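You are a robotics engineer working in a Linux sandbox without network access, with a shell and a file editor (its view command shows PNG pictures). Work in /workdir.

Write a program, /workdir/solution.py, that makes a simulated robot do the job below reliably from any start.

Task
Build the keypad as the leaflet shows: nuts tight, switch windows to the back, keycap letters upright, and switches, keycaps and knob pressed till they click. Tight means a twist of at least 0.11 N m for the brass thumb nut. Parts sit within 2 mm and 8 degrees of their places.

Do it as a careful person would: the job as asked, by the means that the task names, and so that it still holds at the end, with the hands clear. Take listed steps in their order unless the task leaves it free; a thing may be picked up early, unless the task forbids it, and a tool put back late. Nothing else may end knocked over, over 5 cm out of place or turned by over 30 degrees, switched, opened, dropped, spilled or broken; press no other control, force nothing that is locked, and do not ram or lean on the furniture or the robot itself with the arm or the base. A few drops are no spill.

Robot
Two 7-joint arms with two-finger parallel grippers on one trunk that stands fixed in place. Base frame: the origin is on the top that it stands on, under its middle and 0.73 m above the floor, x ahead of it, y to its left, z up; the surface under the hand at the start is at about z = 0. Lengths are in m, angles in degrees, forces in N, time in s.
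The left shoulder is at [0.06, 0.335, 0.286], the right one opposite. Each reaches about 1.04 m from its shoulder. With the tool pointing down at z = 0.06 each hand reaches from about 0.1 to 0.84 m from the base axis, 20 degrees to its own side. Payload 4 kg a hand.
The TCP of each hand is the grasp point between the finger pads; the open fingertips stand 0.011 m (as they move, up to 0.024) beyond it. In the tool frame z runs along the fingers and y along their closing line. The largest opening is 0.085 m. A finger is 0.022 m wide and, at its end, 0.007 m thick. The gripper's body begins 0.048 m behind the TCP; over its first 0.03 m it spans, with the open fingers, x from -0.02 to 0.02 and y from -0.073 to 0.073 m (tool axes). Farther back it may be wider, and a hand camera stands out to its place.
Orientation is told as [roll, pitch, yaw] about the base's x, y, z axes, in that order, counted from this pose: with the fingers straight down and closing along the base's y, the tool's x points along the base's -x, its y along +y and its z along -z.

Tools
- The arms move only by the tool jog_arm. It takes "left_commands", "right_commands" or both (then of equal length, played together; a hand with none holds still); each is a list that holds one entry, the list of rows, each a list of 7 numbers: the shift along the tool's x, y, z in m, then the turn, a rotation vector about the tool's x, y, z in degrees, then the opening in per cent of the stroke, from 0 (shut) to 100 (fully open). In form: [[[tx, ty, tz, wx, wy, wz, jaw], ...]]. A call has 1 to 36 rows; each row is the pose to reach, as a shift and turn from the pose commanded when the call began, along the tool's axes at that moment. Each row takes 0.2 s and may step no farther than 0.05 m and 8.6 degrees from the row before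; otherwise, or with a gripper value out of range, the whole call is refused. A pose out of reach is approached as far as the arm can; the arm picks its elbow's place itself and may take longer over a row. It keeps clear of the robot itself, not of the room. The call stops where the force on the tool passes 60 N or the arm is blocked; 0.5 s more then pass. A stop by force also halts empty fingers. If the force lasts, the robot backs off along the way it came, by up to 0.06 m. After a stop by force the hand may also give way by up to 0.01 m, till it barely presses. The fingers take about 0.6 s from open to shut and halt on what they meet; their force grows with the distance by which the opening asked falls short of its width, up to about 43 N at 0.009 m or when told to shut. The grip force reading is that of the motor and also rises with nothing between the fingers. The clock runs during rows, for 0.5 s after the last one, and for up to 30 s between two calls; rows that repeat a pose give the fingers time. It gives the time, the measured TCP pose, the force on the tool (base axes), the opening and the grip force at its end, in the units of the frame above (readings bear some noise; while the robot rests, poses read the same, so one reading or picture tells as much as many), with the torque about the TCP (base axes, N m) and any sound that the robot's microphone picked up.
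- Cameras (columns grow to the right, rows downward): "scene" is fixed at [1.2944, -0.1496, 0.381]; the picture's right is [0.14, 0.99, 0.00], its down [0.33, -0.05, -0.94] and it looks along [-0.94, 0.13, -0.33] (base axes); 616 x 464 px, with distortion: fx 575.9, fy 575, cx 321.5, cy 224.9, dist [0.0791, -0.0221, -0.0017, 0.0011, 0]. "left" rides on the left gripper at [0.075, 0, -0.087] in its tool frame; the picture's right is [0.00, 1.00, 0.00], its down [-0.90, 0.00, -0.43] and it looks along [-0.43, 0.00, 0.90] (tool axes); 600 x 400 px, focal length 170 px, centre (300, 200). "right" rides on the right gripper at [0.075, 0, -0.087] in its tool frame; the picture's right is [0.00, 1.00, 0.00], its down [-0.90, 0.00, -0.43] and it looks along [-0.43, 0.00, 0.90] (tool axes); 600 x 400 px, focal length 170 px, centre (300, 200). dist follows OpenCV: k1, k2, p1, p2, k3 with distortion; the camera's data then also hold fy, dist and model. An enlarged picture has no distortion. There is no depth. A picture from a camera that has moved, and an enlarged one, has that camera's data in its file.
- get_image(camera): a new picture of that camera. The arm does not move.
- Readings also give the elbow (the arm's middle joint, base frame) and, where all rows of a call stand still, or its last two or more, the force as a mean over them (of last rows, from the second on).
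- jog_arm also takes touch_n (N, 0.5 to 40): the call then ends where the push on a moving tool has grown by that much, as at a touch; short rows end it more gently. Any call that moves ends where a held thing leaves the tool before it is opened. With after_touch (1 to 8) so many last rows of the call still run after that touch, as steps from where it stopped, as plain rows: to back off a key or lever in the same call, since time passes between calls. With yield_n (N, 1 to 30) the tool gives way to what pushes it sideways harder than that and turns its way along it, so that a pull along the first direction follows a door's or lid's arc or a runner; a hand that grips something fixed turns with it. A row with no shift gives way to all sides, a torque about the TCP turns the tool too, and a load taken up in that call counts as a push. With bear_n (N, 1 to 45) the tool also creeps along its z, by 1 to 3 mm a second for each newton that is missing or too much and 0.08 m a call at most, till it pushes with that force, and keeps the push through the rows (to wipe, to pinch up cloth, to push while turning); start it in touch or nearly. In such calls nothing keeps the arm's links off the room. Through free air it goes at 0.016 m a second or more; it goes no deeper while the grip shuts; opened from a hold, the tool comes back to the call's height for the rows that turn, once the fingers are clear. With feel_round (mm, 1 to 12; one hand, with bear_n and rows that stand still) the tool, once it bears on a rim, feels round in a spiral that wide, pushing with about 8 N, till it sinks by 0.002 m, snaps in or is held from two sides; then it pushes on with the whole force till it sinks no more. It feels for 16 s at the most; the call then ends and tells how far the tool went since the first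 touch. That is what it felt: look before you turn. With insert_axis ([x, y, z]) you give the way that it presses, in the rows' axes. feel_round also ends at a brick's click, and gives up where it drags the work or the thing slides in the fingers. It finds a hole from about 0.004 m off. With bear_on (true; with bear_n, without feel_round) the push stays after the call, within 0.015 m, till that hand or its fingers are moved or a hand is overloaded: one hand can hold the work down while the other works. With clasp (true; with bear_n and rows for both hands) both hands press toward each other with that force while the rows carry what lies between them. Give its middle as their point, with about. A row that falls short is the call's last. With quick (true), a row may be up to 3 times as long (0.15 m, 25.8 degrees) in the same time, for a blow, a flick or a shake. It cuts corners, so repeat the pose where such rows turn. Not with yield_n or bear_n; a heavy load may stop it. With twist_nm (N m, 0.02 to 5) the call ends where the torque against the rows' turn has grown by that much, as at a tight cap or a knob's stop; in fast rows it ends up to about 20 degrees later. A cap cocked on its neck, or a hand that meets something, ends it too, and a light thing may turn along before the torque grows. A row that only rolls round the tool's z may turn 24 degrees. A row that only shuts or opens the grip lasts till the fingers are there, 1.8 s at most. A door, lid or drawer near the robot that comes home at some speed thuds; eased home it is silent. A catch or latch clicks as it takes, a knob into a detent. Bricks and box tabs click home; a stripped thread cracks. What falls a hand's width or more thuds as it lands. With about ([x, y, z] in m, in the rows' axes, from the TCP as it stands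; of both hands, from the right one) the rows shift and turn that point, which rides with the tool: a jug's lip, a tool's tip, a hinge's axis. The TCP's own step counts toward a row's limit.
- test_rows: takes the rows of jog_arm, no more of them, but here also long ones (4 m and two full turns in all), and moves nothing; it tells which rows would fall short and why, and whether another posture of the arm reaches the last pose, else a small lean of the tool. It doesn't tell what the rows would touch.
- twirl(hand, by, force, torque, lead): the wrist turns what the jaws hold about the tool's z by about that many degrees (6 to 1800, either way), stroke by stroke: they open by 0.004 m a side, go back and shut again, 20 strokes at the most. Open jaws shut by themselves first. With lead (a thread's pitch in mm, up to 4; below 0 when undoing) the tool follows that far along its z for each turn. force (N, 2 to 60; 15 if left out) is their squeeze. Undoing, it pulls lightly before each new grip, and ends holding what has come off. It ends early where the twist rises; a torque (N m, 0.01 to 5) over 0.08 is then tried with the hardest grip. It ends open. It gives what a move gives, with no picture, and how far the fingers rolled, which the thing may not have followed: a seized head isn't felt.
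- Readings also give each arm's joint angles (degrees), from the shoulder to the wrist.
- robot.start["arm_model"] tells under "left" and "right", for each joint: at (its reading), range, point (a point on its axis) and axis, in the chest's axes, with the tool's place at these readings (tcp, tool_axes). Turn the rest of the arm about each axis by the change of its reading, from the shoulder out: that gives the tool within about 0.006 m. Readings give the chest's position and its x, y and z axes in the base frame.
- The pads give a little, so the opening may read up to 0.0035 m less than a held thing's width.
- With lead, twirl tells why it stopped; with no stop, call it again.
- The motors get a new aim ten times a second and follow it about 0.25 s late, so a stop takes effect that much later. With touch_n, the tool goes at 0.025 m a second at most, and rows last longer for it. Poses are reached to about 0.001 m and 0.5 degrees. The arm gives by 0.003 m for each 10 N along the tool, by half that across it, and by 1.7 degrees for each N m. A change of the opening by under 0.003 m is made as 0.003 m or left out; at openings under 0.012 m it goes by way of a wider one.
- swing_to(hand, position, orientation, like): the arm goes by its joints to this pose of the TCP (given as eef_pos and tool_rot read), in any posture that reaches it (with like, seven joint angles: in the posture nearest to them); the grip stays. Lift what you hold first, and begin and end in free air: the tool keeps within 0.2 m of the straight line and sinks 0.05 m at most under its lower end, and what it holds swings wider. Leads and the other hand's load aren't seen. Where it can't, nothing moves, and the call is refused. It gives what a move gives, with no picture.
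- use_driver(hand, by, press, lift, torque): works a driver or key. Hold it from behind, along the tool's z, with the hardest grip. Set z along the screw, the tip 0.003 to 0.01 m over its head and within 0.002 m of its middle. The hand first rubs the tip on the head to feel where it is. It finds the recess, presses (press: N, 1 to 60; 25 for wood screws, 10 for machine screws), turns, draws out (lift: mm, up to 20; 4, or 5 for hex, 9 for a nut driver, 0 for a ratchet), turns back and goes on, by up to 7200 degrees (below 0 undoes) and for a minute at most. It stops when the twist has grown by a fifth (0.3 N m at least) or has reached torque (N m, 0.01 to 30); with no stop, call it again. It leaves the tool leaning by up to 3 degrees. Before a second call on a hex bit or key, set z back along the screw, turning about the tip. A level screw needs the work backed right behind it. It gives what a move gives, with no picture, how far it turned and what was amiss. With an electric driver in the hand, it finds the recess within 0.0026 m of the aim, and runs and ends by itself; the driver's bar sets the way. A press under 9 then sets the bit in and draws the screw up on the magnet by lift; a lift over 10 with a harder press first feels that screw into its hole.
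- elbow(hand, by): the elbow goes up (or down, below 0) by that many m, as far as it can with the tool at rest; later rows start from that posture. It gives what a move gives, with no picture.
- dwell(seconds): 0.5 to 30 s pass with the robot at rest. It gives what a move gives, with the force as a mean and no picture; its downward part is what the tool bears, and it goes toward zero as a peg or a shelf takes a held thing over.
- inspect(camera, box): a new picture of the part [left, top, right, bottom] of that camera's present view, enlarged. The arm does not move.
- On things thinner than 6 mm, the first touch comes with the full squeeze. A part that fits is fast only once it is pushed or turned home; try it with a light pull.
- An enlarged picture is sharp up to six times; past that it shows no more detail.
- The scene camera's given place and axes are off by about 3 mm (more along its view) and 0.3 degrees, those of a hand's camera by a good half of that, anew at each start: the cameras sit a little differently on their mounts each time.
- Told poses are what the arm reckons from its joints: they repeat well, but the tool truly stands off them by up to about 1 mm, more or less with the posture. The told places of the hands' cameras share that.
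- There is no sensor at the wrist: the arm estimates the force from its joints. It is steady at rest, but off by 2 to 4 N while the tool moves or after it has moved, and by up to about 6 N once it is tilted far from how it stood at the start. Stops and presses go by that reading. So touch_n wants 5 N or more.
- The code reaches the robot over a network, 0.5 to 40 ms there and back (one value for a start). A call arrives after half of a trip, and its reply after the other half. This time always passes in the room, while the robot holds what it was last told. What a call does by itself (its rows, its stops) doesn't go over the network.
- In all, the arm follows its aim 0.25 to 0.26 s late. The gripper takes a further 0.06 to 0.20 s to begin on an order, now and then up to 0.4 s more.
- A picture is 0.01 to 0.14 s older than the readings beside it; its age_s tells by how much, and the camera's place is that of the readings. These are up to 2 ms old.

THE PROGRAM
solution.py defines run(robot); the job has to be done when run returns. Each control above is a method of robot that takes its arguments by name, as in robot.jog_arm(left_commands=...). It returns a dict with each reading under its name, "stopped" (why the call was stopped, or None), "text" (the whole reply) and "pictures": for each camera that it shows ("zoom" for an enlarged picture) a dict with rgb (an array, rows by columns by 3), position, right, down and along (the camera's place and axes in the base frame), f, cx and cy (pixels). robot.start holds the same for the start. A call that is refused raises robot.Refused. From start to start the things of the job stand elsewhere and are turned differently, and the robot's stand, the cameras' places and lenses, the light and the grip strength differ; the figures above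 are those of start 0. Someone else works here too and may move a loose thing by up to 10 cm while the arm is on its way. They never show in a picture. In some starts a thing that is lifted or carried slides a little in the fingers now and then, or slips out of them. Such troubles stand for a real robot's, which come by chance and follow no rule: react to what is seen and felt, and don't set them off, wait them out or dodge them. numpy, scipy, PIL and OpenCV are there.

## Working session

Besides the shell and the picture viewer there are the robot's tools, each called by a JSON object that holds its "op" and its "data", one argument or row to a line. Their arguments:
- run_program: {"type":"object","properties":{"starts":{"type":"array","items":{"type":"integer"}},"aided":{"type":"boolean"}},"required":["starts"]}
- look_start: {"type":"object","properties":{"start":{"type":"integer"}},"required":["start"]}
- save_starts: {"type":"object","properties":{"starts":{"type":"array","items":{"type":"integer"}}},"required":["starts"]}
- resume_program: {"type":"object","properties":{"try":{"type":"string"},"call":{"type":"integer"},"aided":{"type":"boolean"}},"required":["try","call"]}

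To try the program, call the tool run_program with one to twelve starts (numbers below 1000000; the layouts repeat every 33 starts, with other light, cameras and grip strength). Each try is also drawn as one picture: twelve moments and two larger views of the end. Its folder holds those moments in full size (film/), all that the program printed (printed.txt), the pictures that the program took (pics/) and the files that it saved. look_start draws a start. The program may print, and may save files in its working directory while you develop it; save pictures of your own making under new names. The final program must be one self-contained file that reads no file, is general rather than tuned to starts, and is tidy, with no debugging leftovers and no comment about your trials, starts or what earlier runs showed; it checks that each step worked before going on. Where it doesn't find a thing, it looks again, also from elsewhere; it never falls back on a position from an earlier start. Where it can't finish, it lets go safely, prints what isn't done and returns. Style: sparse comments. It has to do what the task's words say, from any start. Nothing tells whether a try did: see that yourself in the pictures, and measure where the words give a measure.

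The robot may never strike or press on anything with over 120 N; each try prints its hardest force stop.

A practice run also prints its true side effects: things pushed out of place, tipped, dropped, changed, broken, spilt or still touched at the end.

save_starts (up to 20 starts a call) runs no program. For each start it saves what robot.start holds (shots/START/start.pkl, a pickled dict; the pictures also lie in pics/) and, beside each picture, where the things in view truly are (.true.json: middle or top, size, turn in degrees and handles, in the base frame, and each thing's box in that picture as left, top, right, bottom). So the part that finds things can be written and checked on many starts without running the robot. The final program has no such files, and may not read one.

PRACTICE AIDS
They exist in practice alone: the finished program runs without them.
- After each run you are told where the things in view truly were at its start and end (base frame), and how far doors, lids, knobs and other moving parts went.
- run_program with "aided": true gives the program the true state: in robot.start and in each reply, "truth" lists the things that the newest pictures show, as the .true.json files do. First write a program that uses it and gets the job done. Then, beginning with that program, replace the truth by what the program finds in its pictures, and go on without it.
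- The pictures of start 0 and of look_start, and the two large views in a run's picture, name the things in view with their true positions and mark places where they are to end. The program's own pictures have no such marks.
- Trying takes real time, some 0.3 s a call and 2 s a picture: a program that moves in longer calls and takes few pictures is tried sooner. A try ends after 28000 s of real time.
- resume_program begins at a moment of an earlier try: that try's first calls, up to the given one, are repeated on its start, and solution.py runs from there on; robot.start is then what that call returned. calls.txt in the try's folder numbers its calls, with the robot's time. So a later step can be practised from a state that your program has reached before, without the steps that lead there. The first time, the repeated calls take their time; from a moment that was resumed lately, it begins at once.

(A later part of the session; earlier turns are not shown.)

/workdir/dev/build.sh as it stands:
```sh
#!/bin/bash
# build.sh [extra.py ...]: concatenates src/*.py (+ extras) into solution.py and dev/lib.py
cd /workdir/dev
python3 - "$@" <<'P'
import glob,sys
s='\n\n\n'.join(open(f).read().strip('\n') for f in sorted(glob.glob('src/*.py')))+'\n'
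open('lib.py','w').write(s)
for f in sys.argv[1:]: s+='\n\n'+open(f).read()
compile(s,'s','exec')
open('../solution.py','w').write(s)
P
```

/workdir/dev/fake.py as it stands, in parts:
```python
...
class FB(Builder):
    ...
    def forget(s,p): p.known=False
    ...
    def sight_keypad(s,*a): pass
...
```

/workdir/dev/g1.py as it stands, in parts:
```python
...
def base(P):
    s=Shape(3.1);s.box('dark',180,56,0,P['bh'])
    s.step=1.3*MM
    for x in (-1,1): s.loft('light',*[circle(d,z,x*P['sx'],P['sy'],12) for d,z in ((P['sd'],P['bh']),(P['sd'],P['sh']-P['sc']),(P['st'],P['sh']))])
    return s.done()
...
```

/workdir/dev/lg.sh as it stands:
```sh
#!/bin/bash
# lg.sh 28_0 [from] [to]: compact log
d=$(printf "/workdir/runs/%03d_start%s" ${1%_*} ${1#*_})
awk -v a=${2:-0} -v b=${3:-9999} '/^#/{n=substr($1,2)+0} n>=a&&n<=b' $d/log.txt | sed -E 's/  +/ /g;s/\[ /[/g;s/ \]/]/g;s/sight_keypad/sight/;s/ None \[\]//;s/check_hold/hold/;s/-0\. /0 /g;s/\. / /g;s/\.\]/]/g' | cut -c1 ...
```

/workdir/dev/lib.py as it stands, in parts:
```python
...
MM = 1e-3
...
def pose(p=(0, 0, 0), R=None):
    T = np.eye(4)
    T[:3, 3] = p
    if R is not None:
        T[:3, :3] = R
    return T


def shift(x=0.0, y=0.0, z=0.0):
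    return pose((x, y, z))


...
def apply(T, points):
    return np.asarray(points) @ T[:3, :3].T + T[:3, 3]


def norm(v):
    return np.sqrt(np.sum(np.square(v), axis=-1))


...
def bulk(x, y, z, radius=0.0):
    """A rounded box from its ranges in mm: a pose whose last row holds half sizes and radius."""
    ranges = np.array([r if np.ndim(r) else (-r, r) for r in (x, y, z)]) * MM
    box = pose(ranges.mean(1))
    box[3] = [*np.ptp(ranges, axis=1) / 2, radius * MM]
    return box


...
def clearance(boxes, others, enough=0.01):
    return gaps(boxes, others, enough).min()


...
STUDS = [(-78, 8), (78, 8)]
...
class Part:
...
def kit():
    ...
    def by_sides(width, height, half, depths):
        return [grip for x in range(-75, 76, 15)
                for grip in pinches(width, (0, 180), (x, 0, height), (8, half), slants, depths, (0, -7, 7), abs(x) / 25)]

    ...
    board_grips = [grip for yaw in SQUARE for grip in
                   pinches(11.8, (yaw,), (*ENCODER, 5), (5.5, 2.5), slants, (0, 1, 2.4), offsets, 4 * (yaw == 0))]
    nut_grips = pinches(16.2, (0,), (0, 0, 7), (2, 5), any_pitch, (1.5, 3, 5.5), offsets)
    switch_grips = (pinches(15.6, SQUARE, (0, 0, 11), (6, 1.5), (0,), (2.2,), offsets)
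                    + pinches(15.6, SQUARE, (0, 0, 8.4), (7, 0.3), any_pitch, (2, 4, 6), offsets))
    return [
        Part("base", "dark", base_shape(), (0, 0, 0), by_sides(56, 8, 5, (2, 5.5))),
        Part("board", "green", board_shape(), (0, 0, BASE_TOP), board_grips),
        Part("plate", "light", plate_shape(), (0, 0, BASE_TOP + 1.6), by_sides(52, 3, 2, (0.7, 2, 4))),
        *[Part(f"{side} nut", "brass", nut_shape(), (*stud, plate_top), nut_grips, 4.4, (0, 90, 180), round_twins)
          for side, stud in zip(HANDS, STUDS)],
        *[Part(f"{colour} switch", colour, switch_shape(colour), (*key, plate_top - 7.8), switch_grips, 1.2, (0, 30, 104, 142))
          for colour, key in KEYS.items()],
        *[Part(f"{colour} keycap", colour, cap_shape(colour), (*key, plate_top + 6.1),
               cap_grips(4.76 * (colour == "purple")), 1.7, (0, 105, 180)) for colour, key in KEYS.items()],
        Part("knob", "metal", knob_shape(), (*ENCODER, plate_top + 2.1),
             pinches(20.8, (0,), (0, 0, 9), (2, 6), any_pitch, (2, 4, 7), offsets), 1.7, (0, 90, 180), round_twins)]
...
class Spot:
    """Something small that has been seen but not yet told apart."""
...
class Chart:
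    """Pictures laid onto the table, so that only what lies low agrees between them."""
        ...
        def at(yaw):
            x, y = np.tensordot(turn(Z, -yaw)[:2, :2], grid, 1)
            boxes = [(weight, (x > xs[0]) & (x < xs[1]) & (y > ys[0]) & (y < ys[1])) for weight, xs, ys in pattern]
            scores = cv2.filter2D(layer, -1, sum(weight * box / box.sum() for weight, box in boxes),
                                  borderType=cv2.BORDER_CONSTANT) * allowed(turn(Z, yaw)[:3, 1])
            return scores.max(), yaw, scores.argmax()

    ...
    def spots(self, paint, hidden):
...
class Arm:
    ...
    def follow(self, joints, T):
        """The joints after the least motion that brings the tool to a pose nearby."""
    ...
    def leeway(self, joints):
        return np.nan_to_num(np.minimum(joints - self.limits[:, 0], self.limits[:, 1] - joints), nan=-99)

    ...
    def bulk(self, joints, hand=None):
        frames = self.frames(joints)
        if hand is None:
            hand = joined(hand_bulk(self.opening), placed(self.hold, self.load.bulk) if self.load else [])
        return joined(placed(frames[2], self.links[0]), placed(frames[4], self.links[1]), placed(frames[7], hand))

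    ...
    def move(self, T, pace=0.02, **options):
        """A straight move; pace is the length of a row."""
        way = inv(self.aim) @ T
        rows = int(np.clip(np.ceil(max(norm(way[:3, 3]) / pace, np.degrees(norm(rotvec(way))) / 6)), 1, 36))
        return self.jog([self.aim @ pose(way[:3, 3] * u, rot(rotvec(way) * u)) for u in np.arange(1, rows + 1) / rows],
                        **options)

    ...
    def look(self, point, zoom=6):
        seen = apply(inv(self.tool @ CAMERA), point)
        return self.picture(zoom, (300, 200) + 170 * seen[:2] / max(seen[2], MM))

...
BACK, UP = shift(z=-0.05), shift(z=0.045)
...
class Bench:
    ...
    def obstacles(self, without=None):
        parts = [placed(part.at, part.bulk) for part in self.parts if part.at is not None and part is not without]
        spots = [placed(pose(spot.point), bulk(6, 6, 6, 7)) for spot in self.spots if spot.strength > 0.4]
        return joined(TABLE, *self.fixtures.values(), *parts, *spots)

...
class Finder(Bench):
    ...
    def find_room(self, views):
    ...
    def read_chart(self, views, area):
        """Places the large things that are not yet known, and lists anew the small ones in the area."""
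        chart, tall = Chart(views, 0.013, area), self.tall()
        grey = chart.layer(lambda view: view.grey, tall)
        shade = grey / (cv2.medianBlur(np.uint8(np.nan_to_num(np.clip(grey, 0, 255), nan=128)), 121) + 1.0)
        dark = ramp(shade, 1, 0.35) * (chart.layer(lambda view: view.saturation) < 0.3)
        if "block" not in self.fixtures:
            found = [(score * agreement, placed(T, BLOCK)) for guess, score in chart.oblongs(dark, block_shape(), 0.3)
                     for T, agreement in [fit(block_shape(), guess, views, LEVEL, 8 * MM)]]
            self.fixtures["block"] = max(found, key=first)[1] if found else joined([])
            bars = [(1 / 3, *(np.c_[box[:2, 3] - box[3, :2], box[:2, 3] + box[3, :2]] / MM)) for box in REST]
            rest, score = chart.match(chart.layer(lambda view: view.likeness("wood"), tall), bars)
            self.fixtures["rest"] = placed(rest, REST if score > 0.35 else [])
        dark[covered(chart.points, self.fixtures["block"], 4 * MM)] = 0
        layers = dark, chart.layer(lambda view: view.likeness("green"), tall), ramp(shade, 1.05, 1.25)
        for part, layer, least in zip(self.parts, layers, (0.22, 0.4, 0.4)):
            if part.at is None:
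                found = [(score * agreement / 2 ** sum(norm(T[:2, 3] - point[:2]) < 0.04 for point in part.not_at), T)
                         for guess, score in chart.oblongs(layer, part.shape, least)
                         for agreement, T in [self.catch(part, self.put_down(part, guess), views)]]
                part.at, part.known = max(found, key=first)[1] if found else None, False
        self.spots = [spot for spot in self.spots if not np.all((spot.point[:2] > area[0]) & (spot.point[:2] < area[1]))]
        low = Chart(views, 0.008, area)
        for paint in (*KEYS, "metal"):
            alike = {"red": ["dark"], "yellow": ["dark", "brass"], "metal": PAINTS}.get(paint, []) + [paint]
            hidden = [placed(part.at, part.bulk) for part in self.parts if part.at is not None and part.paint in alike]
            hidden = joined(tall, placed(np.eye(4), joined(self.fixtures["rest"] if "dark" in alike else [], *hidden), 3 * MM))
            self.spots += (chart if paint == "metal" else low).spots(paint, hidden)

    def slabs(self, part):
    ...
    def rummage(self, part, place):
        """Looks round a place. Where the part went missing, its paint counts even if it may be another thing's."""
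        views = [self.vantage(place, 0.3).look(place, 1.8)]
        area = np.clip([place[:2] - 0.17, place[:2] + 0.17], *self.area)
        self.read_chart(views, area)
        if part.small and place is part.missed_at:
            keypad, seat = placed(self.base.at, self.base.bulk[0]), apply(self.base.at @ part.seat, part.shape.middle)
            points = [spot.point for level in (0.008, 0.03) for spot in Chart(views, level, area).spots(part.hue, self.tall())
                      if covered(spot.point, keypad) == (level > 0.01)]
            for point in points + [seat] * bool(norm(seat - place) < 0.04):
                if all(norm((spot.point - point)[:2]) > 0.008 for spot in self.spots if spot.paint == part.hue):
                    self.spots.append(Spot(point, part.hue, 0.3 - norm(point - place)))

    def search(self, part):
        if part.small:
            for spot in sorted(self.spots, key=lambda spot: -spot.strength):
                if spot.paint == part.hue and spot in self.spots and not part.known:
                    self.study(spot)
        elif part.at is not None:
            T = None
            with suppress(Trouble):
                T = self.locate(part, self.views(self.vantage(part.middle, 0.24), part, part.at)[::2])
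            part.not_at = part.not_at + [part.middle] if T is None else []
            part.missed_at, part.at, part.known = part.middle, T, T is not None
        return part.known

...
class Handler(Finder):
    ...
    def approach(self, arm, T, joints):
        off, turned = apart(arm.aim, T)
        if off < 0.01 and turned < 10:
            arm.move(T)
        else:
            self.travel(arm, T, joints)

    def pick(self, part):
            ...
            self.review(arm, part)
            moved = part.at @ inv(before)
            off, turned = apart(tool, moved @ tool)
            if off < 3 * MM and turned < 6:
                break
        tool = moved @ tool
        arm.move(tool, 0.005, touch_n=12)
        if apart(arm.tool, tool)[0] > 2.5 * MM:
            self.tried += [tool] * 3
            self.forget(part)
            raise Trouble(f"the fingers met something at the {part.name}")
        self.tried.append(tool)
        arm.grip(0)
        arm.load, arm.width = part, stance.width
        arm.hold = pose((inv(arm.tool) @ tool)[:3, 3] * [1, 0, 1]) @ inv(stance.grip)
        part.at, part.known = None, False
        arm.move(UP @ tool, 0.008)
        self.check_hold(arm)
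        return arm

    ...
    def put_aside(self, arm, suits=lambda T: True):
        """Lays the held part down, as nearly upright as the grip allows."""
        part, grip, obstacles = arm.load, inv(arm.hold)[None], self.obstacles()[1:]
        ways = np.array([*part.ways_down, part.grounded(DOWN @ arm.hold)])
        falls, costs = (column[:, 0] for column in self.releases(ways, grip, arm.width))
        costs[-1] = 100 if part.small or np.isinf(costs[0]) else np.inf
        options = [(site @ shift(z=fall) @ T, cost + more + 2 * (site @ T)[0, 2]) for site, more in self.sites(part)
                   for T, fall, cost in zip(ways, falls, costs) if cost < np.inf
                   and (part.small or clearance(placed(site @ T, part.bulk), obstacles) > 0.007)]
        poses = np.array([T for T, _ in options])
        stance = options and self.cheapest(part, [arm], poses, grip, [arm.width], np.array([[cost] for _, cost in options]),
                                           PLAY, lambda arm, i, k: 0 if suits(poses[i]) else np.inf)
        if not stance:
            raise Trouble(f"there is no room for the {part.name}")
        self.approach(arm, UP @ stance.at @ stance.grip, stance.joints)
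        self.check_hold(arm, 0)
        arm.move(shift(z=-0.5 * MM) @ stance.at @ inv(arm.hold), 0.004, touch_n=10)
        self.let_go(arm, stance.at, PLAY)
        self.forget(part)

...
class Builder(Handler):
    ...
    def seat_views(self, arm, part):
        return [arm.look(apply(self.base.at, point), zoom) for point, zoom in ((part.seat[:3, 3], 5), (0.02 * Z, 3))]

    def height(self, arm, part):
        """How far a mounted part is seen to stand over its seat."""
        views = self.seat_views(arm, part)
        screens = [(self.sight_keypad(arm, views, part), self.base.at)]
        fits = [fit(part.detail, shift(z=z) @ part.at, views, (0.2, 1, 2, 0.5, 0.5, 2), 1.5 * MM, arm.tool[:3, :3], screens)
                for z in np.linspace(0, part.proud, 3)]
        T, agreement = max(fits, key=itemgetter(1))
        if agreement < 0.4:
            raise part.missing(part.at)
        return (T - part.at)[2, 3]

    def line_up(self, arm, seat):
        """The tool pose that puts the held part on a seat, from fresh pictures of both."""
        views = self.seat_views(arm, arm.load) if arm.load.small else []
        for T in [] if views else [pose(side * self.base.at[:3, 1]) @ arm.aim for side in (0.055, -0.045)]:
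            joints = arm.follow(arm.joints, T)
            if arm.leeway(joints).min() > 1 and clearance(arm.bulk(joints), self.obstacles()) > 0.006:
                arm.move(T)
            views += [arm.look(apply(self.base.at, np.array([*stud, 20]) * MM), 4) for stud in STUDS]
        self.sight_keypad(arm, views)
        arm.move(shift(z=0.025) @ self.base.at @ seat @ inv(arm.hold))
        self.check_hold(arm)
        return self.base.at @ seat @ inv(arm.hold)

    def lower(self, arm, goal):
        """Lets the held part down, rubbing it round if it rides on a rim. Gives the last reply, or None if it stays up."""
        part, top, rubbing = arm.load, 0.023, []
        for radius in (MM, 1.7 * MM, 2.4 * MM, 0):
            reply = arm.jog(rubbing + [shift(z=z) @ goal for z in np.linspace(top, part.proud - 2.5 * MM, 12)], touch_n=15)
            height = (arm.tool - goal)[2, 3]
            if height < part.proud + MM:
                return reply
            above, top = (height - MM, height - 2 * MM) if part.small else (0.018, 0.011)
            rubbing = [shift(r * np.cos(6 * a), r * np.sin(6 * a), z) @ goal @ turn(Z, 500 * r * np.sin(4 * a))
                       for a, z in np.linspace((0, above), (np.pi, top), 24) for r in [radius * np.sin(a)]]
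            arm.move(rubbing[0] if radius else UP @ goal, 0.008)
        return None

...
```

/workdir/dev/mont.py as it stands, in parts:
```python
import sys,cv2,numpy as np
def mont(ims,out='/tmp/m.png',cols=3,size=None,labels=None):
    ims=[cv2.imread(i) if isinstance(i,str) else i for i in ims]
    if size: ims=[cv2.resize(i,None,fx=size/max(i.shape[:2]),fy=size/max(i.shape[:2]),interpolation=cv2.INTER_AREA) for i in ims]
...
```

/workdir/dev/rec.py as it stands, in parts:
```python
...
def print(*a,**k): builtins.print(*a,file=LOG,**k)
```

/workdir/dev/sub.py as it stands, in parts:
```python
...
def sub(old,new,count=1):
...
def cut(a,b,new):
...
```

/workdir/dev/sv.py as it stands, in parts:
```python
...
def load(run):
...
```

```bash
cd /workdir/dev; grep -n -i 'metal\|knob' ../runs/031_start65/log.txt | cut -c1-420 | head -8; cat sv.py | head -40; cat src/25_chart.py
```

```text
217:#749 t1124/1726 identify knob [338.8 -45.2   0. ] y1 t0  
254:#874 t1312/1932 plan knob l c0.8 lean0 pitch0 tip[0. 0. 2.]  
255:#878 t1317/1934 review knob [339.2 -45.3   0. ] y2 t0 ag0.96  
"""survey views of recorded runs (cached as jpg in /workdir/sv)"""
from rp import *
from lib import *
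from mont import mont
def load(run):
    f='/workdir/sv/%s.pkl'%run
    if not os.path.exists(f):
        R=Replay(run);raw=[];rd=dict(R.start)
        for i,(n,kw,r) in enumerate(R.log[:70]):
            if n!='inspect': rd.update(r);continue
            p=R.reply(i)['pictures']['zoom'];p['rgb']=cv2.imencode('.jpg',p['rgb'],[1,96,cv2.IMWRITE_JPEG_SAMPLING_FACTOR,cv2.IMWRITE_JPEG_SAMPLING_FACTOR_444])[1]
            raw.append((kw,p,{k:v for k,v in rd.items() if k.startswith(('left_','right_'))}))
            if sum(k['box'][2]-k['box'][0]==300 for k,_,_ in raw)==20: break
        os.makedirs('/workdir/sv',exist_ok=True);pickle.dump(({k:v for k,v in R.start.items() if k!='pictures'},raw),open(f,'wb'))
    start,raw=pickle.load(open(f,'rb'))
    class R: pass
    R.start=start;B=Builder(R);V=[]
    for kw,p,rd in raw:
        a=B.arms[kw['camera']=='right'];a.readings.update(rd);w=round(kw['box'][2]-kw['box'][0])
        R.inspect=lambda **k:{'pictures':{'zoom':{**p,'rgb':cv2.imdecode(p['rgb'],1)}}}
        if w==300: V.append(a.picture())
        elif w==200: a.calibrate()
        else: a.balance((.25,0,0))
    return B,V
# ---------------------------------------------------------------- the table from above

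LEAFLET = placed(shift(y=-0.0965) @ turn(X, 62), bulk(210, (0, 300), (-170, 0)))
WALL = 0.12
BLOCK = bulk(118, 47.5, (0, 14))
REST = joined([bulk((-54, -44), 72, (0, 16)), bulk((44, 54), 72, (0, 16)), bulk(44, 5, (0, 16))])


def framed(x, y):
    """Pattern for an oblong of these half sizes (mm) that stands out along all its sides."""
    pattern = [(0.4, (-x, x), (-y, y))]
    for side, (weight, near, far) in itertools.product((1, -1), ((0.15, -8, -1), (-0.25, 2, 9))):
        pattern += [(weight, sorted((side * (x + near), side * (x + far))), (-y, y)),
                    (weight, (-x, x), sorted((side * (y + near), side * (y + far))))]
    return pattern


class Spot:
    """Something small that has been seen but not yet told apart."""

    def __init__(self, point, paint, strength):
        self.point, self.paint, self.strength = point, paint, strength


class Chart:
    """Pictures laid onto the table, so that only what lies low agrees between them."""

    CELL = 2.5 * MM

    def __init__(self, views, level, area):
        xs, ys = (np.arange(low, high, self.CELL) for low, high in zip(*area))
        self.points = np.stack(np.broadcast_arrays(xs[:, None], ys, level), -1)
        self.views = [(view, np.float32(view.project(self.points))) for view in views]

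    def stack(self, measure, hidden=()):
        """A measure in each picture, sorted; nan where a picture doesn't show the cell."""
        stack = np.empty((*self.points.shape[:2], len(self.views)), np.float32)
        for k, (view, pixels) in enumerate(self.views):
            free = view.free.copy()
            for box in hidden:
                view.fill(free, np.clip(hull(box), (-9, -9, 0), (9, 9, view.place[2, 3] - 0.05)), 0)
            stack[..., k] = np.where(view.sample(free, pixels), view.sample(np.float32(measure(view)), pixels), np.nan)
            view.maps.clear()
        stack.sort()
        return stack

    def layer(self, measure, hidden=()):
        stack = self.stack(measure, hidden)
        count = np.isfinite(stack).sum(-1)
        return np.take_along_axis(stack, np.stack([(count - 1) // 2, count // 2], -1), -1).mean(-1)

    def leaflet(self, hidden):
        """Its foot is a straight edge of paper, behind which the pictures disagree."""
        paper, grey = self.stack(View.paper, hidden), self.stack(lambda view: view.grey + 8, hidden)
        layer = (paper[..., 0] + np.fmax.reduce(paper, -1) + ramp(np.fmax.reduce(grey, -1) / grey[..., 0], 1.25, 1.6)) / 2
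        pattern = [(1, (-205, 205), (-91, -82)), (-1, (-205, 205), (-112, -97)),
                   (1, (-190, 190), (-80, 60)), (-1, (-205, 205), (-200, -112))]
        for side in (1, -1):
            pattern += [(0.3, sorted((side * 170, side * 205)), (-91, -78)), (-0.3, sorted((side * 220, side * 260)), (-95, -78))]
        eyes = np.array([view.place[:3, 3] for view, _ in self.views])
        return self.match(layer, pattern, range(-210, 31, 5), lambda back: self.points @ back + WALL > max(eyes @ back))

    def table(self, hidden):
        """The area, cut back to the grey top."""
        saturation = self.layer(lambda view: view.saturation, hidden)
        area = []
        for axis, (line, inside) in enumerate(((self.points[:, 0, 0], 0.25), (self.points[0, :, 1], 0))):
            beyond = np.sum(saturation > 0.15, 1 - axis) > np.maximum(0.75 * np.isfinite(saturation).sum(1 - axis), 100)
            beyond[[0, -1]] = True
            area.append((line[beyond & (line < inside)].max() + 0.01, line[beyond & (line > inside)].min() - 0.01))
        return np.transpose(area)

    def match(self, layer, pattern, yaws=range(0, 180, 5), allowed=lambda back: True):
        """The best place for a pattern of weighted oblongs, with its score."""
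        reach = np.ceil(max(np.hypot(np.abs(x).max(), np.abs(y).max()) for _, x, y in pattern) * MM / self.CELL)
        grid = np.mgrid[-reach:reach + 1, -reach:reach + 1] * self.CELL / MM
        layer = np.float32(np.nan_to_num(layer))

        def at(yaw):
            x, y = np.tensordot(turn(Z, -yaw)[:2, :2], grid, 1)
            boxes = [(weight, (x > xs[0]) & (x < xs[1]) & (y > ys[0]) & (y < ys[1])) for weight, xs, ys in pattern]
            scores = cv2.filter2D(layer, -1, sum(weight * box / box.sum() for weight, box in boxes),
                                  borderType=cv2.BORDER_CONSTANT) * allowed(turn(Z, yaw)[:3, 1])
            return scores.max(), yaw, scores.argmax()

        rough = max(map(at, yaws))[1]
        score, yaw, cell = max(map(at, rough + np.arange(-3, 4)))
        return flat(*self.points.reshape(-1, 3)[cell, :2], 0, yaw), score

    def oblongs(self, layer, shape, least):
        """Up to three places where the shape's outline stands out, with their scores."""
        for _ in range(3):
            T, score = self.match(layer, framed(*shape.half[:2] / MM))
            if score < least:
                break
            yield T, score
            layer = layer * ~covered(self.points, placed(T, bulk(*shape.half / MM)))

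    def spots(self, paint, hidden):
        def blur(layer, size):
            return cv2.GaussianBlur(np.float32(np.nan_to_num(layer)), (0, 0), size * MM / self.CELL)

        if paint == "metal":
            grey = np.log(self.layer(lambda view: view.grey, hidden) + 8)
            cells = np.indices(grey.shape)[::-1].transpose(1, 2, 0)
            inner, outer, far = (np.array([cv2.remap(grey, np.float32(cells + way[:2] / self.CELL), None, cv2.INTER_LINEAR)
                                           for way in circle(size, 0, sides=12)]) for size in (16, 26, 36))
            steps = np.sort(ramp(np.nan_to_num(inner - outer - np.fmax(outer - far, 0)), 0, 0.15), 0)
            plain = blur(self.layer(lambda view: view.saturation), 6) < 0.15
            score = np.pad((blur(steps[2:8].mean(0), 1) * plain)[8:-8, 8:-8], 8)
        else:
            layer = self.layer(lambda view: view.likeness(paint), hidden)
            score = blur(layer, 4) - 1.5 * blur(layer, 25) / np.maximum(blur(np.isfinite(layer), 25), 0.1)
        peaks = (score > 0.3) & (score == cv2.dilate(score, np.ones((9, 9))))
        spots = [Spot(point, paint, strength) for point, strength in zip(self.points[peaks], score[peaks])]
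        return sorted(spots, key=lambda spot: -spot.strength)[:6]
```

```bash
cd /workdir/dev; cat > /tmp/s.py <<'E'
import sys; sys.path.insert(0,'/workdir/dev')
from sv import *
import json
for run in sys.argv[1:]:
    B,V=load(run); B.find_room(V); B.read_chart(V,B.area)
    print(run,[(tuple(np.round(s.point[:2]*1e3).astype(int).tolist()),round(float(s.strength),2)) for s in B.spots if s.paint=='metal'])
E
OMP_NUM_THREADS=1 python3 - 31_65 < /tmp/s.py; ls ../shots | tr '\n' ' '; python3 - <<'E'
import json,glob
for f in glob.glob('/workdir/shots/32/**/*scene*.true.json',recursive=True):
    d=json.load(open(f))
    for t in (d if isinstance(d,list) else d.get('things',d)):
        if 'knob' in str(t): print(str(t)[:300])
E
W=125 bash lg.sh 31_65 0 135 | grep -v 'jog err' | head -30
```

```text
31_65 [((335, -43), 0.97)]
0 1 10 11 12 13 14 15 16 17 18 19 2 20 21 22 23 24 25 26 27 28 29 3 30 31 32 4 5 6 7 8 9 {'name': 'volume knob', 'centre': [0.335, -0.042, 0.008], 'size': [0.021, 0.021, 0.016], 'yaw': -8.0, 'tilt': 0, 'foot_top_z': [0.0, 0.016], 'box': [338, 238, 350, 252]}
#58 t34/51 survey 13 spots cpu6
#64 t47/63 locate base [209.3 86.7 0] y120 t0 
#64 t47/69 workable False [209.3 86.7 0] y120 t0 
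#64 t47/70 plan base r c0.5 lean0 pitch0 tip[0 0 2.5] 
#70 t57/77 review base [209.2 87 0] y120 t0 ag0.98 
#77 t63/84 hold w56.1 ag0.85 d[-0.2 -0.1 -0.1] r[-0.2 0.1 0] 
#77 t63/86 workable True [305 75 0] y160 t0 
#82 t68/92 hold w56.1 ag0.81 d[0.3 -0.2 0.2] r[0.2 -0.1 0] 
#85 t74/96 put_aside 
#90 t76/101 locate base [305.4 75.5 0.1] y160 t0 
#90 t76/102 workable True [305.4 75.5 0.1] y160 t0 
#95 t81/109 locate board [154.2 406.1 -0] y-90 t0 
#95 t81/109 plan board l c4.8 lean40 pitch40 tip[-46 -5.2 8.1] 
#101 t88/114 review board [154.1 405.9 -0.1] y-90 t0 ag0.97 
#108 t94/120 hold w12.1 ag0.99 d[-0.3 0.2 0.8] r[0 0 -0.3] 
#114 t100/126 hold w12.1 ag0.98 d[-0.1 -0.3 -0.4] r[0.1 -0.1 0.2] 
#117 t106/131 put_aside 
#122 t110/138 locate board [530.1 299.6 -0] y-0 t0 
#122 t110/138 plan board l c1.3 lean0 pitch0 tip[-46 0 2.6] 
#128 t116/142 review board [530.1 299.7 0.1] y-0 t0 ag0.96 
#135 t122/148 hold w12.1 ag0.99 d[0.1 0.1 -0] r[-0.3 0.1 -0.2] 
```

```bash
cd /workdir/dev; W=125 bash lg.sh 31_90 120 260 | cut -c1-125; echo; W=125 bash lg.sh 31_90 735 830 | cut -c1-125
```

```text
#124 t145/160 sight [439.6 269 0] y40 t0 ag0.91 d[0 -0.4 -0] r[0 0 -0.1] 
#129 t147/162 hold w5.9 ag0.98 d[-0.4 0.1 0.1] r[-0.2 0 -0.1] 
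#130 jog err [-0.5 -0.6 -2.3] F [0.99 -1.54 -4.39]
#136 t154/169 sight [439.5 269.2 0] y40 t0 ag0.89 d[-0.1 0.2 -0] r[0 0 -0.2] 
#136 t154/169 height board 0.28 ag0.86 d[-0.1 -0.1 0.3] r[0.1 0 0.3] 
#141 t157/173 locate plate [284.1 192.3 16] y-91 t0 
#141 t157/174 plan plate r c2.5 lean0 pitch0 tip[0 0 2.3] 
#147 t165/180 review plate [283.8 192.7 16] y-91 t0 ag1.00 
#150 LOST in jog_arm w0.0 z58 True
#150 TROUBLE plate : the plate is not where it should be
#158 t176/193 locate plate [290.2 194.2 16] y-91 t0 
#158 t176/193 plan plate r c3.1 lean0 pitch0 tip[0 0 2.3] 
#164 t181/196 review plate [290.1 194.1 16] y-91 t0 ag1.00 
#171 t188/202 hold w52.1 ag0.91 d[0.3 0.4 0.6] r[0 0.2 -0.1] 
#177 t196/213 sight [439.5 269.2 0] y40 t0 ag0.12 d[4.2 -6.9 0] r[0 0 -4.7] !! the keypad is not where it was 
#177 TROUBLE plate : the keypad is not where it was
#182 t201/219 hold w52.1 ag0.93 d[0.1 0.4 0.6] r[-0.1 0 0.1] 
#185 t207/224 put_aside 
#190 t212/229 locate board [439.3 269.1 14.2] y40 t1 
#195 t215/234 locate plate [320.2 74.2 0] y20 t0 
#195 t215/234 plan plate r c1.5 lean0 pitch0 tip[0 0 2.3] 
#201 t219/238 review plate [320.3 74.6 0] y20 t0 ag1.00 
#208 t227/244 hold w52.1 ag0.94 d[0.2 0 0.1] r[-0.1 -0.1 -0.1] 
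#216 t235/255 sight [439.9 269.5 0] y40 t0 ag0.89 d[0.6 0.4 0] r[0 0 -0.1] 
#221 t237/259 hold w52.1 ag1.00 d[-0.2 0.1 0.2] r[-0.1 -0.1 0] 
#222 jog err [0.3 0 -2.5] F [-0.05 0.21 -2.7]
#228 t245/272 sight [439.9 269.7 -0] y40 t0 ag0.96 d[0 0.2 -0] r[0 0 0.2] 
#228 t245/272 height plate 0.17 ag1.00 d[0.4 -0.2 0.2] r[-0.1 0 -0.1] 
#234 t257/280 identify yellow keycap [139 -163.1 0] y44 t0 
#237 t260/282 identify left nut [193.2 -63.8 0] y-6 t0 
#237 t260/283 plan left nut l c1.0 lean0 pitch0 tip[0 0 1.5] 
#241 t264/285 review left nut [193.3 -63.6 0] y-7 t0 ag0.96 
#246 t270/290 hold w15.8 ag0.87 d[0 0.3 0.2] r[0.1 -1.3 0] 
#250 t274/295 sight [438.6 268.8 0] y40 t0 ag0.84 d[-1.3 -0.9 0] r[0 0 0] 
#253 t276/297 hold w15.8 ag0.93 d[0.1 0.4 0.4] r[0.1 -0.2 -0] 
#254 jog err [-0.3 -0.3 -3.3] F [0.67 2.38 -9.89]
#260 t284/316 sight [438.1 268.2 0] y40 t0 ag0.95 d[-0.5 -0.6 0] r[0 0 0.2] 
#260 t284/316 height left nut -0.42 ag0.50 d[-0.3 0.2 -0.4] r[0 0 0.1] 
#260 t284/317 turning r c-5.5 lean0 pitch0 tip[0 0 6] half45 / l c0.8 lean15 pitch15 tip[72 -47 6.8] 

#736 t1052/1598 identify purple keycap [379.8 -0.4 0] y60 t0 
#736 t1052/1598 plan purple keycap l c2.8 lean0 pitch0 tip[0 0 2.1] 
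#741 t1060/1603 review purple keycap [379.8 0.4 -0] y60 t0 ag0.99 
#746 t1066/1608 hold w17.2 ag0.98 d[1.1 0.1 -0.7] r[0.1 1.6 -0] 
#751 t1072/1617 sight [436 266.4 0] y33 t0 ag0.88 d[0.5 0.2 0] r[0 0 0.1] 
#754 t1074/1620 hold w17.2 ag0.96 d[0.2 0.1 0.1] r[0 0.3 -0] 
#755 jog err [-0.7 -0.3 -3.9] F [3.47 2.65 -10.5]
#757 jog err [-0.7 -0.3 -3.9] F [1.77 3.39 -10.26]
#759 jog err [-0.7 -0.2 -3.9] F [3.31 3.57 -11.3]
#761 jog err [-0.6 -0.2 -3.9] F [2.21 1.12 -11.68]
#766 t1106/1708 sight [436.9 266.9 0] y33 t0 ag0.90 d[0.9 0.5 0] r[0 0 0.1] 
#769 t1108/1711 hold w17.2 ag0.95 d[0.5 0 1.1] r[0 0.1 -0] 
#770 jog err [-0.1 -0.3 -3.6] F [2.67 -0.35 -8.79]
#772 jog err [-0.3 -0.4 -3.6] F [2.42 2.89 -9.46]
#774 jog err [-0.2 -0.4 -3.6] F [4.05 2.02 -8.33]
#776 jog err [-0.1 -0.3 -3.7] F [4.62 1.08 -9.16]
#781 t1140/1796 sight [437.5 267.6 0] y33 t0 ag0.92 d[0.6 0.6 0] r[0 0 0.1] 
#784 t1142/1799 hold w17.2 ag0.97 d[-0.1 0.2 -0.3] r[0 -0.1 0] 
#785 jog err [0 -0.3 -3.7] F [4.26 1.81 -9.34]
#787 jog err [-0.1 -0.4 -3.7] F [2.87 1.25 -8.79]
#789 jog err [-0.1 -0.4 -3.7] F [3.88 -0.8 -10.12]
#791 jog err [0.1 -0.4 -3.7] F [2.6 -0.3 -8.49]
#792 TROUBLE purple keycap : the purple keycap does not go in
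#796 t1176/1884 hold w17.2 ag0.77 d[-0.9 0.2 0.6] r[0 -4.2 0] 
#799 t1183/1889 put_aside 
#802 t1185/1891 identify purple keycap [381.8 -2.2 -0] y19 t0 
#802 t1185/1891 plan purple keycap l c2.4 lean0 pitch0 tip[0 0 2.1] 
#806 t1188/1894 review purple keycap [381.9 -2 -0] y20 t0 ag1.00 
#811 t1195/1900 hold w17.2 ag0.67 d[1.2 0 -0.2] r[0.1 1.7 -0.2] 
#816 t1200/1905 sight [438.3 268 0] y34 t0 ag0.93 d[0.8 0.4 0] r[0 0 0.2] 
#819 t1202/1907 hold w17.2 ag0.93 d[0.7 -0.2 -0] r[0 0.1 -0] 
#820 jog err [-0.6 -0.2 -3.3] F [2.52 1.23 -8.18]
#822 t1207/1917 press True F[-5.3 0.1 21.5] 
```

```bash
cd /workdir/runs; cat > /tmp/h.py <<'E'
import glob,re,collections
H=collections.defaultdict(list)
for f in sorted(glob.glob('/workdir/runs/0[23][019]_start*/log.txt')):
    kind=None;prev=''
    for l in open(f):
        m=re.search(r' plan (?:[a-z]+ )?(base|board|plate|nut|switch|keycap|knob) ',l)
        if m: kind=m.group(1)
        m=re.search(r'jog err \[\s*(\S+)\s+(\S+)\s+(\S+?)\s*\]',l)
        if m and ' hold ' in prev: H[kind].append(round(-float(m.group(3))-2.5,1))
        prev=l
for k,v in H.items(): print(k,sorted(collections.Counter(v).items()))
E
python3 /tmp/h.py
```

```text
(no output)
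```

```bash
cd /workdir/runs; grep -m3 'jog' 031_start90/log.txt; cat ../dev/lg.sh; sed -i 's/jog err \\\[/jog.* err \\[/' /tmp/h.py; python3 /tmp/h.py
```

```text
#130   jog err [-0.5 -0.6 -2.3] F [ 0.99 -1.54 -4.39] None []
#150 LOST in jog_arm w0.0 z58 True
#222   jog err [ 0.3  0.  -2.5] F [-0.05  0.21 -2.7 ] None []
#!/bin/bash
# lg.sh 28_0 [from] [to]: compact log
d=$(printf "/workdir/runs/%03d_start%s" ${1%_*} ${1#*_})
awk -v a=${2:-0} -v b=${3:-9999} '/^#/{n=substr($1,2)+0} n>=a&&n<=b' $d/log.txt | sed -E 's/  +/ /g;s/\[ /[/g;s/ \]/]/g;s/sight_keypad/sight/;s/ None \[\]//;s/check_hold/hold/;s/-0\. /0 /g;s/\. / /g;s/\.\]/]/g' | cut -c1-${W:-150}
```

```bash
cd /workdir/runs; sed -i "s/' hold ' in prev/'hold ' in prev/" /tmp/h.py; python3 /tmp/h.py
```

```text
board [(-0.6, 1), (-0.4, 2), (-0.3, 3), (-0.2, 3), (-0.1, 1), (0.0, 3), (0.1, 2), (0.2, 5), (2.4, 1), (3.4, 1), (3.7, 1), (15.7, 1), (15.9, 1), (16.0, 1)]
plate [(-0.7, 1), (-0.5, 1), (-0.4, 1), (-0.3, 2), (-0.2, 2), (-0.1, 2), (0.0, 1), (0.1, 3), (0.2, 6), (0.4, 2), (7.0, 1), (14.0, 1), (15.0, 1)]
switch [(-1.4, 1), (-1.3, 1), (-1.2, 1), (-1.1, 2), (-1.0, 1), (-0.9, 8), (-0.8, 6), (-0.7, 3), (-0.6, 5), (-0.5, 9), (-0.4, 13), (-0.3, 11), (-0.2, 12), (-0.1, 18), (0.0, 7), (0.1, 3), (0.2, 3), (0.3, 4), (0.6, 1), (0.7, 1), (1.9, 1), (5.6, 1)]
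keycap [(-1.5, 2), (-1.3, 1), (-1.1, 1), (-0.9, 2), (-0.8, 1), (-0.7, 6), (-0.6, 3), (-0.5, 7), (-0.4, 3), (-0.3, 5), (-0.2, 6), (-0.1, 11), (0.0, 6), (0.1, 2), (0.2, 12), (0.3, 11), (0.4, 5), (0.5, 3), (0.6, 3), (0.7, 5), (0.8, 3), (0.9, 4), (1.0, 1), (1.1, 1), (1.2, 1), (1.4, 1), (1.6, 2), (1.8, 1), (1.9, 1), (3.9, 1), (5.2, 1), (11.9, 1), (14.8, 1)]
knob [(-1.7, 2), (-1.4, 1), (-1.1, 1), (-1.0, 2), (-0.8, 1), (-0.4, 1), (-0.3, 1), (-0.1, 1), (0.7, 1), (4.3, 1), (5.1, 2), (5.2, 1), (5.3, 1), (5.6, 1), (6.4, 2), (6.8, 1), (6.9, 2), (7.0, 1), (7.2, 1)]
nut [(-0.9, 2), (-0.7, 1), (-0.6, 3), (-0.5, 3), (-0.4, 1), (-0.3, 2), (-0.2, 2), (-0.1, 4), (0.0, 1), (0.1, 3), (0.2, 4), (0.3, 2), (0.5, 2), (0.6, 2), (0.7, 1), (0.8, 2), (2.5, 1), (2.6, 1), (3.8, 1), (4.5, 1), (4.8, 1), (5.0, 1), (5.5, 1)]
```

```bash
cd /workdir/dev; python3 rp.py 31_90 171 178 | cut -c1-200;  python3 rp.py 31_90 208 217 | cut -c1-200; cat sub.py
```

```text
171 194_zoom.png r | 172 swing r 195.2 [ 58.  71.   1.  25.  -1.  84. -18.] -> [440.3 269.6  83.6] F [0.5, 0.3, -0.6] T 0.1 w52.1
173 jog_a r 195.9 [0.0, 0.0, 0.0, 0.0, 0.0] -> [440.1 269.7  83.6] F [0.7, 0.5, -0.6] T 0.11 w52.1
174 198_zoom.png r | 175 199_zoom.png r | 176 200_zoom.png r | 177 201_zoom.png r | 178 swing r 200.3 [ 57.  40.   0.  97.  -0.  43. -37.] -> [320.4  75.3  68.6] F [2.5, 1.8, -0.9] T 0.23 w52.1
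208 234_zoom.png r | 209 swing l 229.2 [-20.   0.   6.  85.  -0.  60.  -9.] -> [505.2 536.7 480.6] F [-1.2, -0.8, -0.5] T 0.04 w64.7
210 swing r 233.1 [ 57.  70.  -1.  26.   1.  84. -18.] -> [439.  268.8  83.3] F [2.4, 0.6, -1.7] T 0.08 w52.1
211 jog_a r 234.2 [-0.1, -55.0, 0.1, 0.0, 0.0] -> [403.5 311.   83.4] F [2.3, 1.9, -1.2] T -0.09 w52.1
212 jog_a r 234.9 [0.0, 0.0, 0.0, 0.0, 0.0] -> [403.7 310.7  83. ] F [2.1, 1.6, -1.2] T -0.08 w52.1
213 240_zoom.png r | 214 241_zoom.png r | 215 242_zoom.png r | 216 243_zoom.png r | 217 jog_a r 236.5 [0.9, 55.1, 19.9, 0.1, 0.0] -> [439.3 269.1  63.3] F [2.4, 1.5, -1.1] T -0.06 w52.1
import glob
def sub(old,new,count=1):
    hits=[f for f in glob.glob('/workdir/dev/src/*.py') if old in open(f).read()]
    assert len(hits)==1,(hits,old)
    s=open(hits[0]).read();assert count==0 or s.count(old)==count,(s.count(old),old)
    open(hits[0],'w').write(s.replace(old,new))
def cut(a,b,new):
    hits=[f for f in glob.glob('/workdir/dev/src/*.py') if a in open(f).read()]
    assert len(hits)==1,(hits,a)
    s=open(hits[0]).read();assert s.count(a)==1,a;i=s.index(a);j=s.index(b,i+1) if b else len(s)
    open(hits[0],'w').write(s[:i]+new+s[j:])
```

View /workdir/runs/031_start90/o177.jpg

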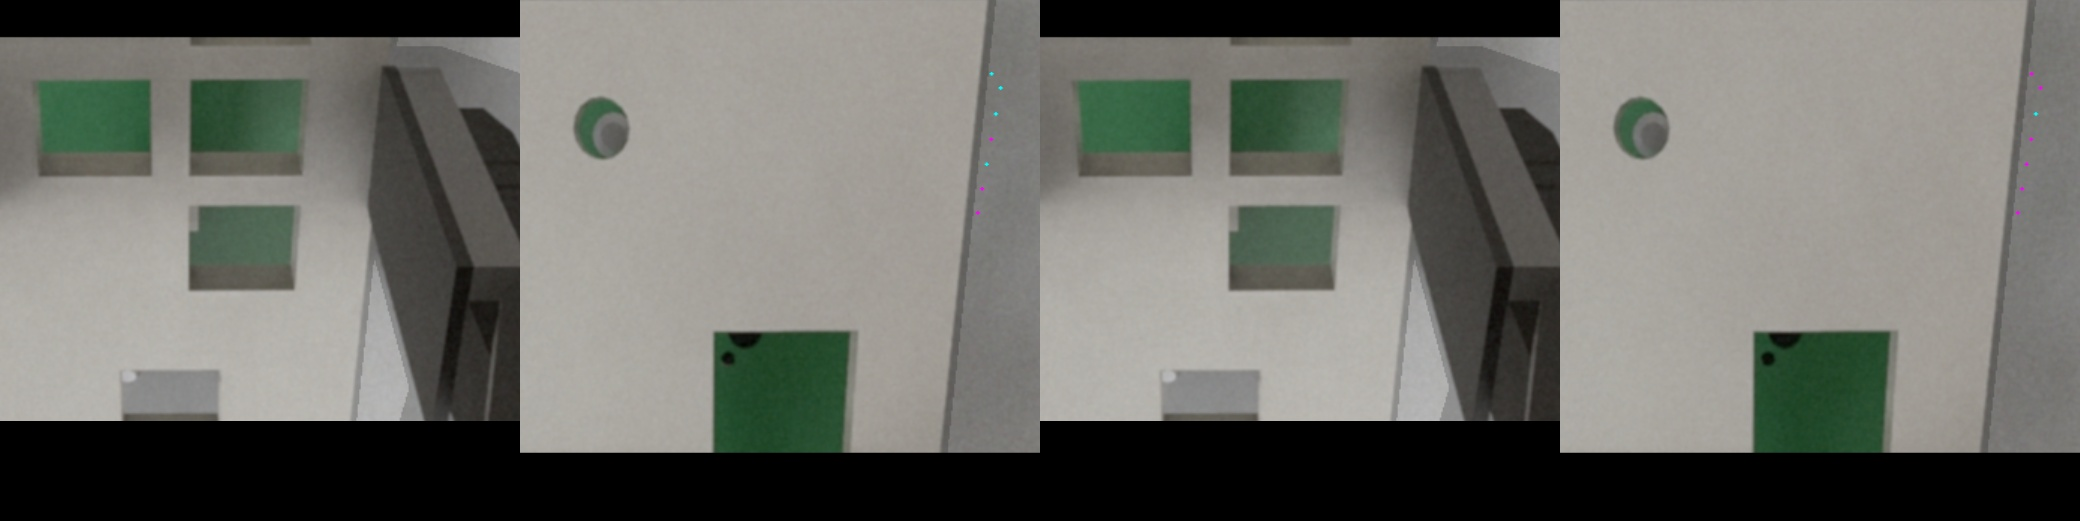

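```bash
cd /workdir/dev; cat > /tmp/e.py <<'E'
import sys; sys.path.insert(0,'/workdir/dev')
from sub import *
sub("by_sides(52, 3, 2, (0.7, 2, 4))","by_sides(52, 3, 2, (2.3, 4))")
cut('''        self.spots = [spot for spot in self.spots if not np.all((spot.point[:2] > area[0])''','''        low = Chart(views, 0.008, area)''','')
sub('''            self.spots += (chart if paint == "metal" else low).spots(paint, hidden)
''','''            self.note((chart if paint == "metal" else low).spots(paint, hidden))

    def note(self, spots):
        for new in spots:
            same = [spot for spot in self.spots if spot.paint == new.paint and norm((spot.point - new.point)[:2]) < 0.008]
            self.spots = [spot for spot in self.spots if spot not in same] + [max([new] + same, key=lambda spot: spot.strength)]
''')
sub('''"""Places the large things that are not yet known, and lists anew the small ones in the area."""''','''"""Places the large things that are not yet known, and lists the small ones in the area."""''')
cut('''            for point in points + [seat] * bool(norm(seat - place) < 0.04):''','''
    def search(self, part):''','''            points += [seat] if norm(seat - place) < 0.04 else []
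            self.note(Spot(point, part.hue, 0.3 - norm(point - place)) for point in points)
''')
sub('''            self.tried += [tool] * 3
            self.forget(part)
''','''            self.tried += [tool] * 3
            arm.move(tool @ BACK, 0.008)
            self.forget(part)
            self.rummage(part, part.missed_at)
''')
cut('''        views = self.seat_views(arm, arm.load) if arm.load.small else []''','''        self.sight_keypad(arm, views)
        arm.move(shift(z=0.025)''','''        views = self.seat_views(arm, arm.load) if arm.load.small else list(self.side_views(arm))
''')
sub('''    def height(self, arm, part):''','''    def side_views(self, arm):
        """Pictures of the keypad from both sides, past the long part in the hand."""
        start = arm.aim
        for y in (0.055, -0.045):
            for x in (0, 0.03, -0.03):
                T = pose(self.base.at[:3, :3] @ (x, y, 0)) @ start
                joints = arm.follow(arm.joints, T)
                if arm.leeway(joints).min() > 1 and clearance(arm.bulk(joints), self.obstacles()) > 0.006:
                    arm.move(T)
                    break
            yield from (arm.look(apply(self.base.at, np.array([*stud, 20]) * MM), 4) for stud in STUDS)

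    def height(self, arm, part):''')
sub('''        for radius in (MM, 1.7 * MM, 2.4 * MM, 0):''','''        for radius, slack in np.array([(1, 1), (1.7, 1.3), (2.4, 1.5), (0, 1.7)]) * MM:''')
sub('''            if height < part.proud + MM:''','''            if height < part.proud + slack:''')
sub('''            self.approach(arm, UP @ stance.at @ stance.grip, stance.joints)
            goal = self.line_up(''','''            self.tried.append(stance.at @ stance.grip)
            self.approach(arm, UP @ stance.at @ stance.grip, stance.joints)
            goal = self.line_up(''')
E
python3 /tmp/e.py && bash build.sh && (time OMP_NUM_THREADS=1 python3 fake.py 2>&1 | tail -40 | cut -c1-150)
```

```text
0 cpu11 sw312 [] ['blue swit p90>t104', 'blue swit p80>t15']
1 cpu10 sw292 [] ['blue keyc p170>t105', 'blue keyc p80>t15']
2 cpu10 sw281 [] ['left nut p20>t0']
3 cpu13 sw300 [] ['base p0>t0', 'blue swit p10>t0', 'knob p30>t0']
4 cpu18 sw377 [] ['base p0>t0', 'right nut p50>t0', 'yellow sw p120>t104', 'yellow sw p80>t30', 'red switc p60>t15', 'yellow ke p30>t0']
5 cpu16 sw409 [] ['left nut p0>t0', 'green swi p10>t0', 'red switc p0>t0', 'yellow ke p40>t0', 'blue keyc p0>t0', 'red keyca p170>t105', 'red keyca p8
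6 cpu18 sw301 [] ['base p0>t0', 'red switc p0>t0', 'yellow ke p20>t0']
7 cpu11 sw290 [] ['green swi p30>t0', 'yellow sw p20>t0']
8 cpu15 sw283 [] ['base p0>t0', 'plate p40>t0']
9 cpu18 sw336 [] ['base p0>t0', 'yellow sw p10>t0', 'red keyca p10>t0', 'purple ke p170>t105', 'purple ke p60>t15']
10 cpu18 sw313 [] ['base p0>t0', 'yellow ke p10>t0', 'red keyca p0>t0']
11 cpu12 sw284 [] ['green swi p20>t0', 'red switc p20>t0']
12 cpu9 sw292 [] []
13 cpu13 sw331 [] ['blue swit p80>t15']
14 cpu10 sw298 [] ['blue swit p40>t0', 'blue keyc p10>t0', 'red keyca p20>t0']
15 cpu12 sw358 [] ['yellow ke p40>t0', 'blue keyc p0>t0']
16 cpu11 sw290 [] ['board p30>t0', 'plate p30>t0', 'left nut p30>t0']
17 cpu22 sw344 [] ['green swi p80>t15', 'yellow sw p10>t0', 'the right arm has no free way']
18 cpu13 sw310 [] ['yellow sw p40>t0', 'red switc p40>t0', 'yellow ke p30>t0']
19 cpu10 sw295 [] ['board p30>t0']
20 cpu16 sw294 [] ['base p0>t0', 'left nut p30>t0', 'purple sw p80>t15']
21 cpu11 sw313 [] ['yellow ke p10>t0']
22 cpu17 sw293 [] ['base p0>t0', 'board p20>t0', 'plate p20>t0']
23 cpu14 sw318 [] ['base p0>t0']
24 cpu15 sw339 [] ['base p20>t0', 'purple ke p10>t0']
25 cpu12 sw302 [] ['base p0>t0', 'board p20>t0']
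26 cpu16 sw343 [] ['base p0>t0', 'blue swit p100>t104', 'blue swit p80>t15', 'purple sw p20>t0']
27 cpu15 sw359 [] ['base p0>t0', 'red switc p20>t0', 'yellow ke p30>t0', 'purple ke p20>t0']
28 cpu12 sw277 [] ['green key p20>t0', 'purple ke p0>t0']
29 cpu13 sw298 [] ['green swi p80>t15', 'blue swit p110>t104', 'blue swit p80>t30', 'blue keyc p0>t0']
30 cpu12 sw271 [] ['blue keyc p10>t0']
31 cpu9 sw288 [] ['blue swit p0>t0']
32 cpu29 sw427 [] ['base p0>t0', 'board p40>t0', 'yellow sw p10>t0', 'yellow ke p60>t0']
real	4m26.884s
user	7m59.974s
sys	0m11.203s
```

```bash
cd /workdir/dev; bash build.sh rec.py dbg.py case.py e.py; cp ../solution.py snap/32.py; df -h /workdir | tail -1
```

```text
/dev/vda        252G  4.3G   77G   6% /
```

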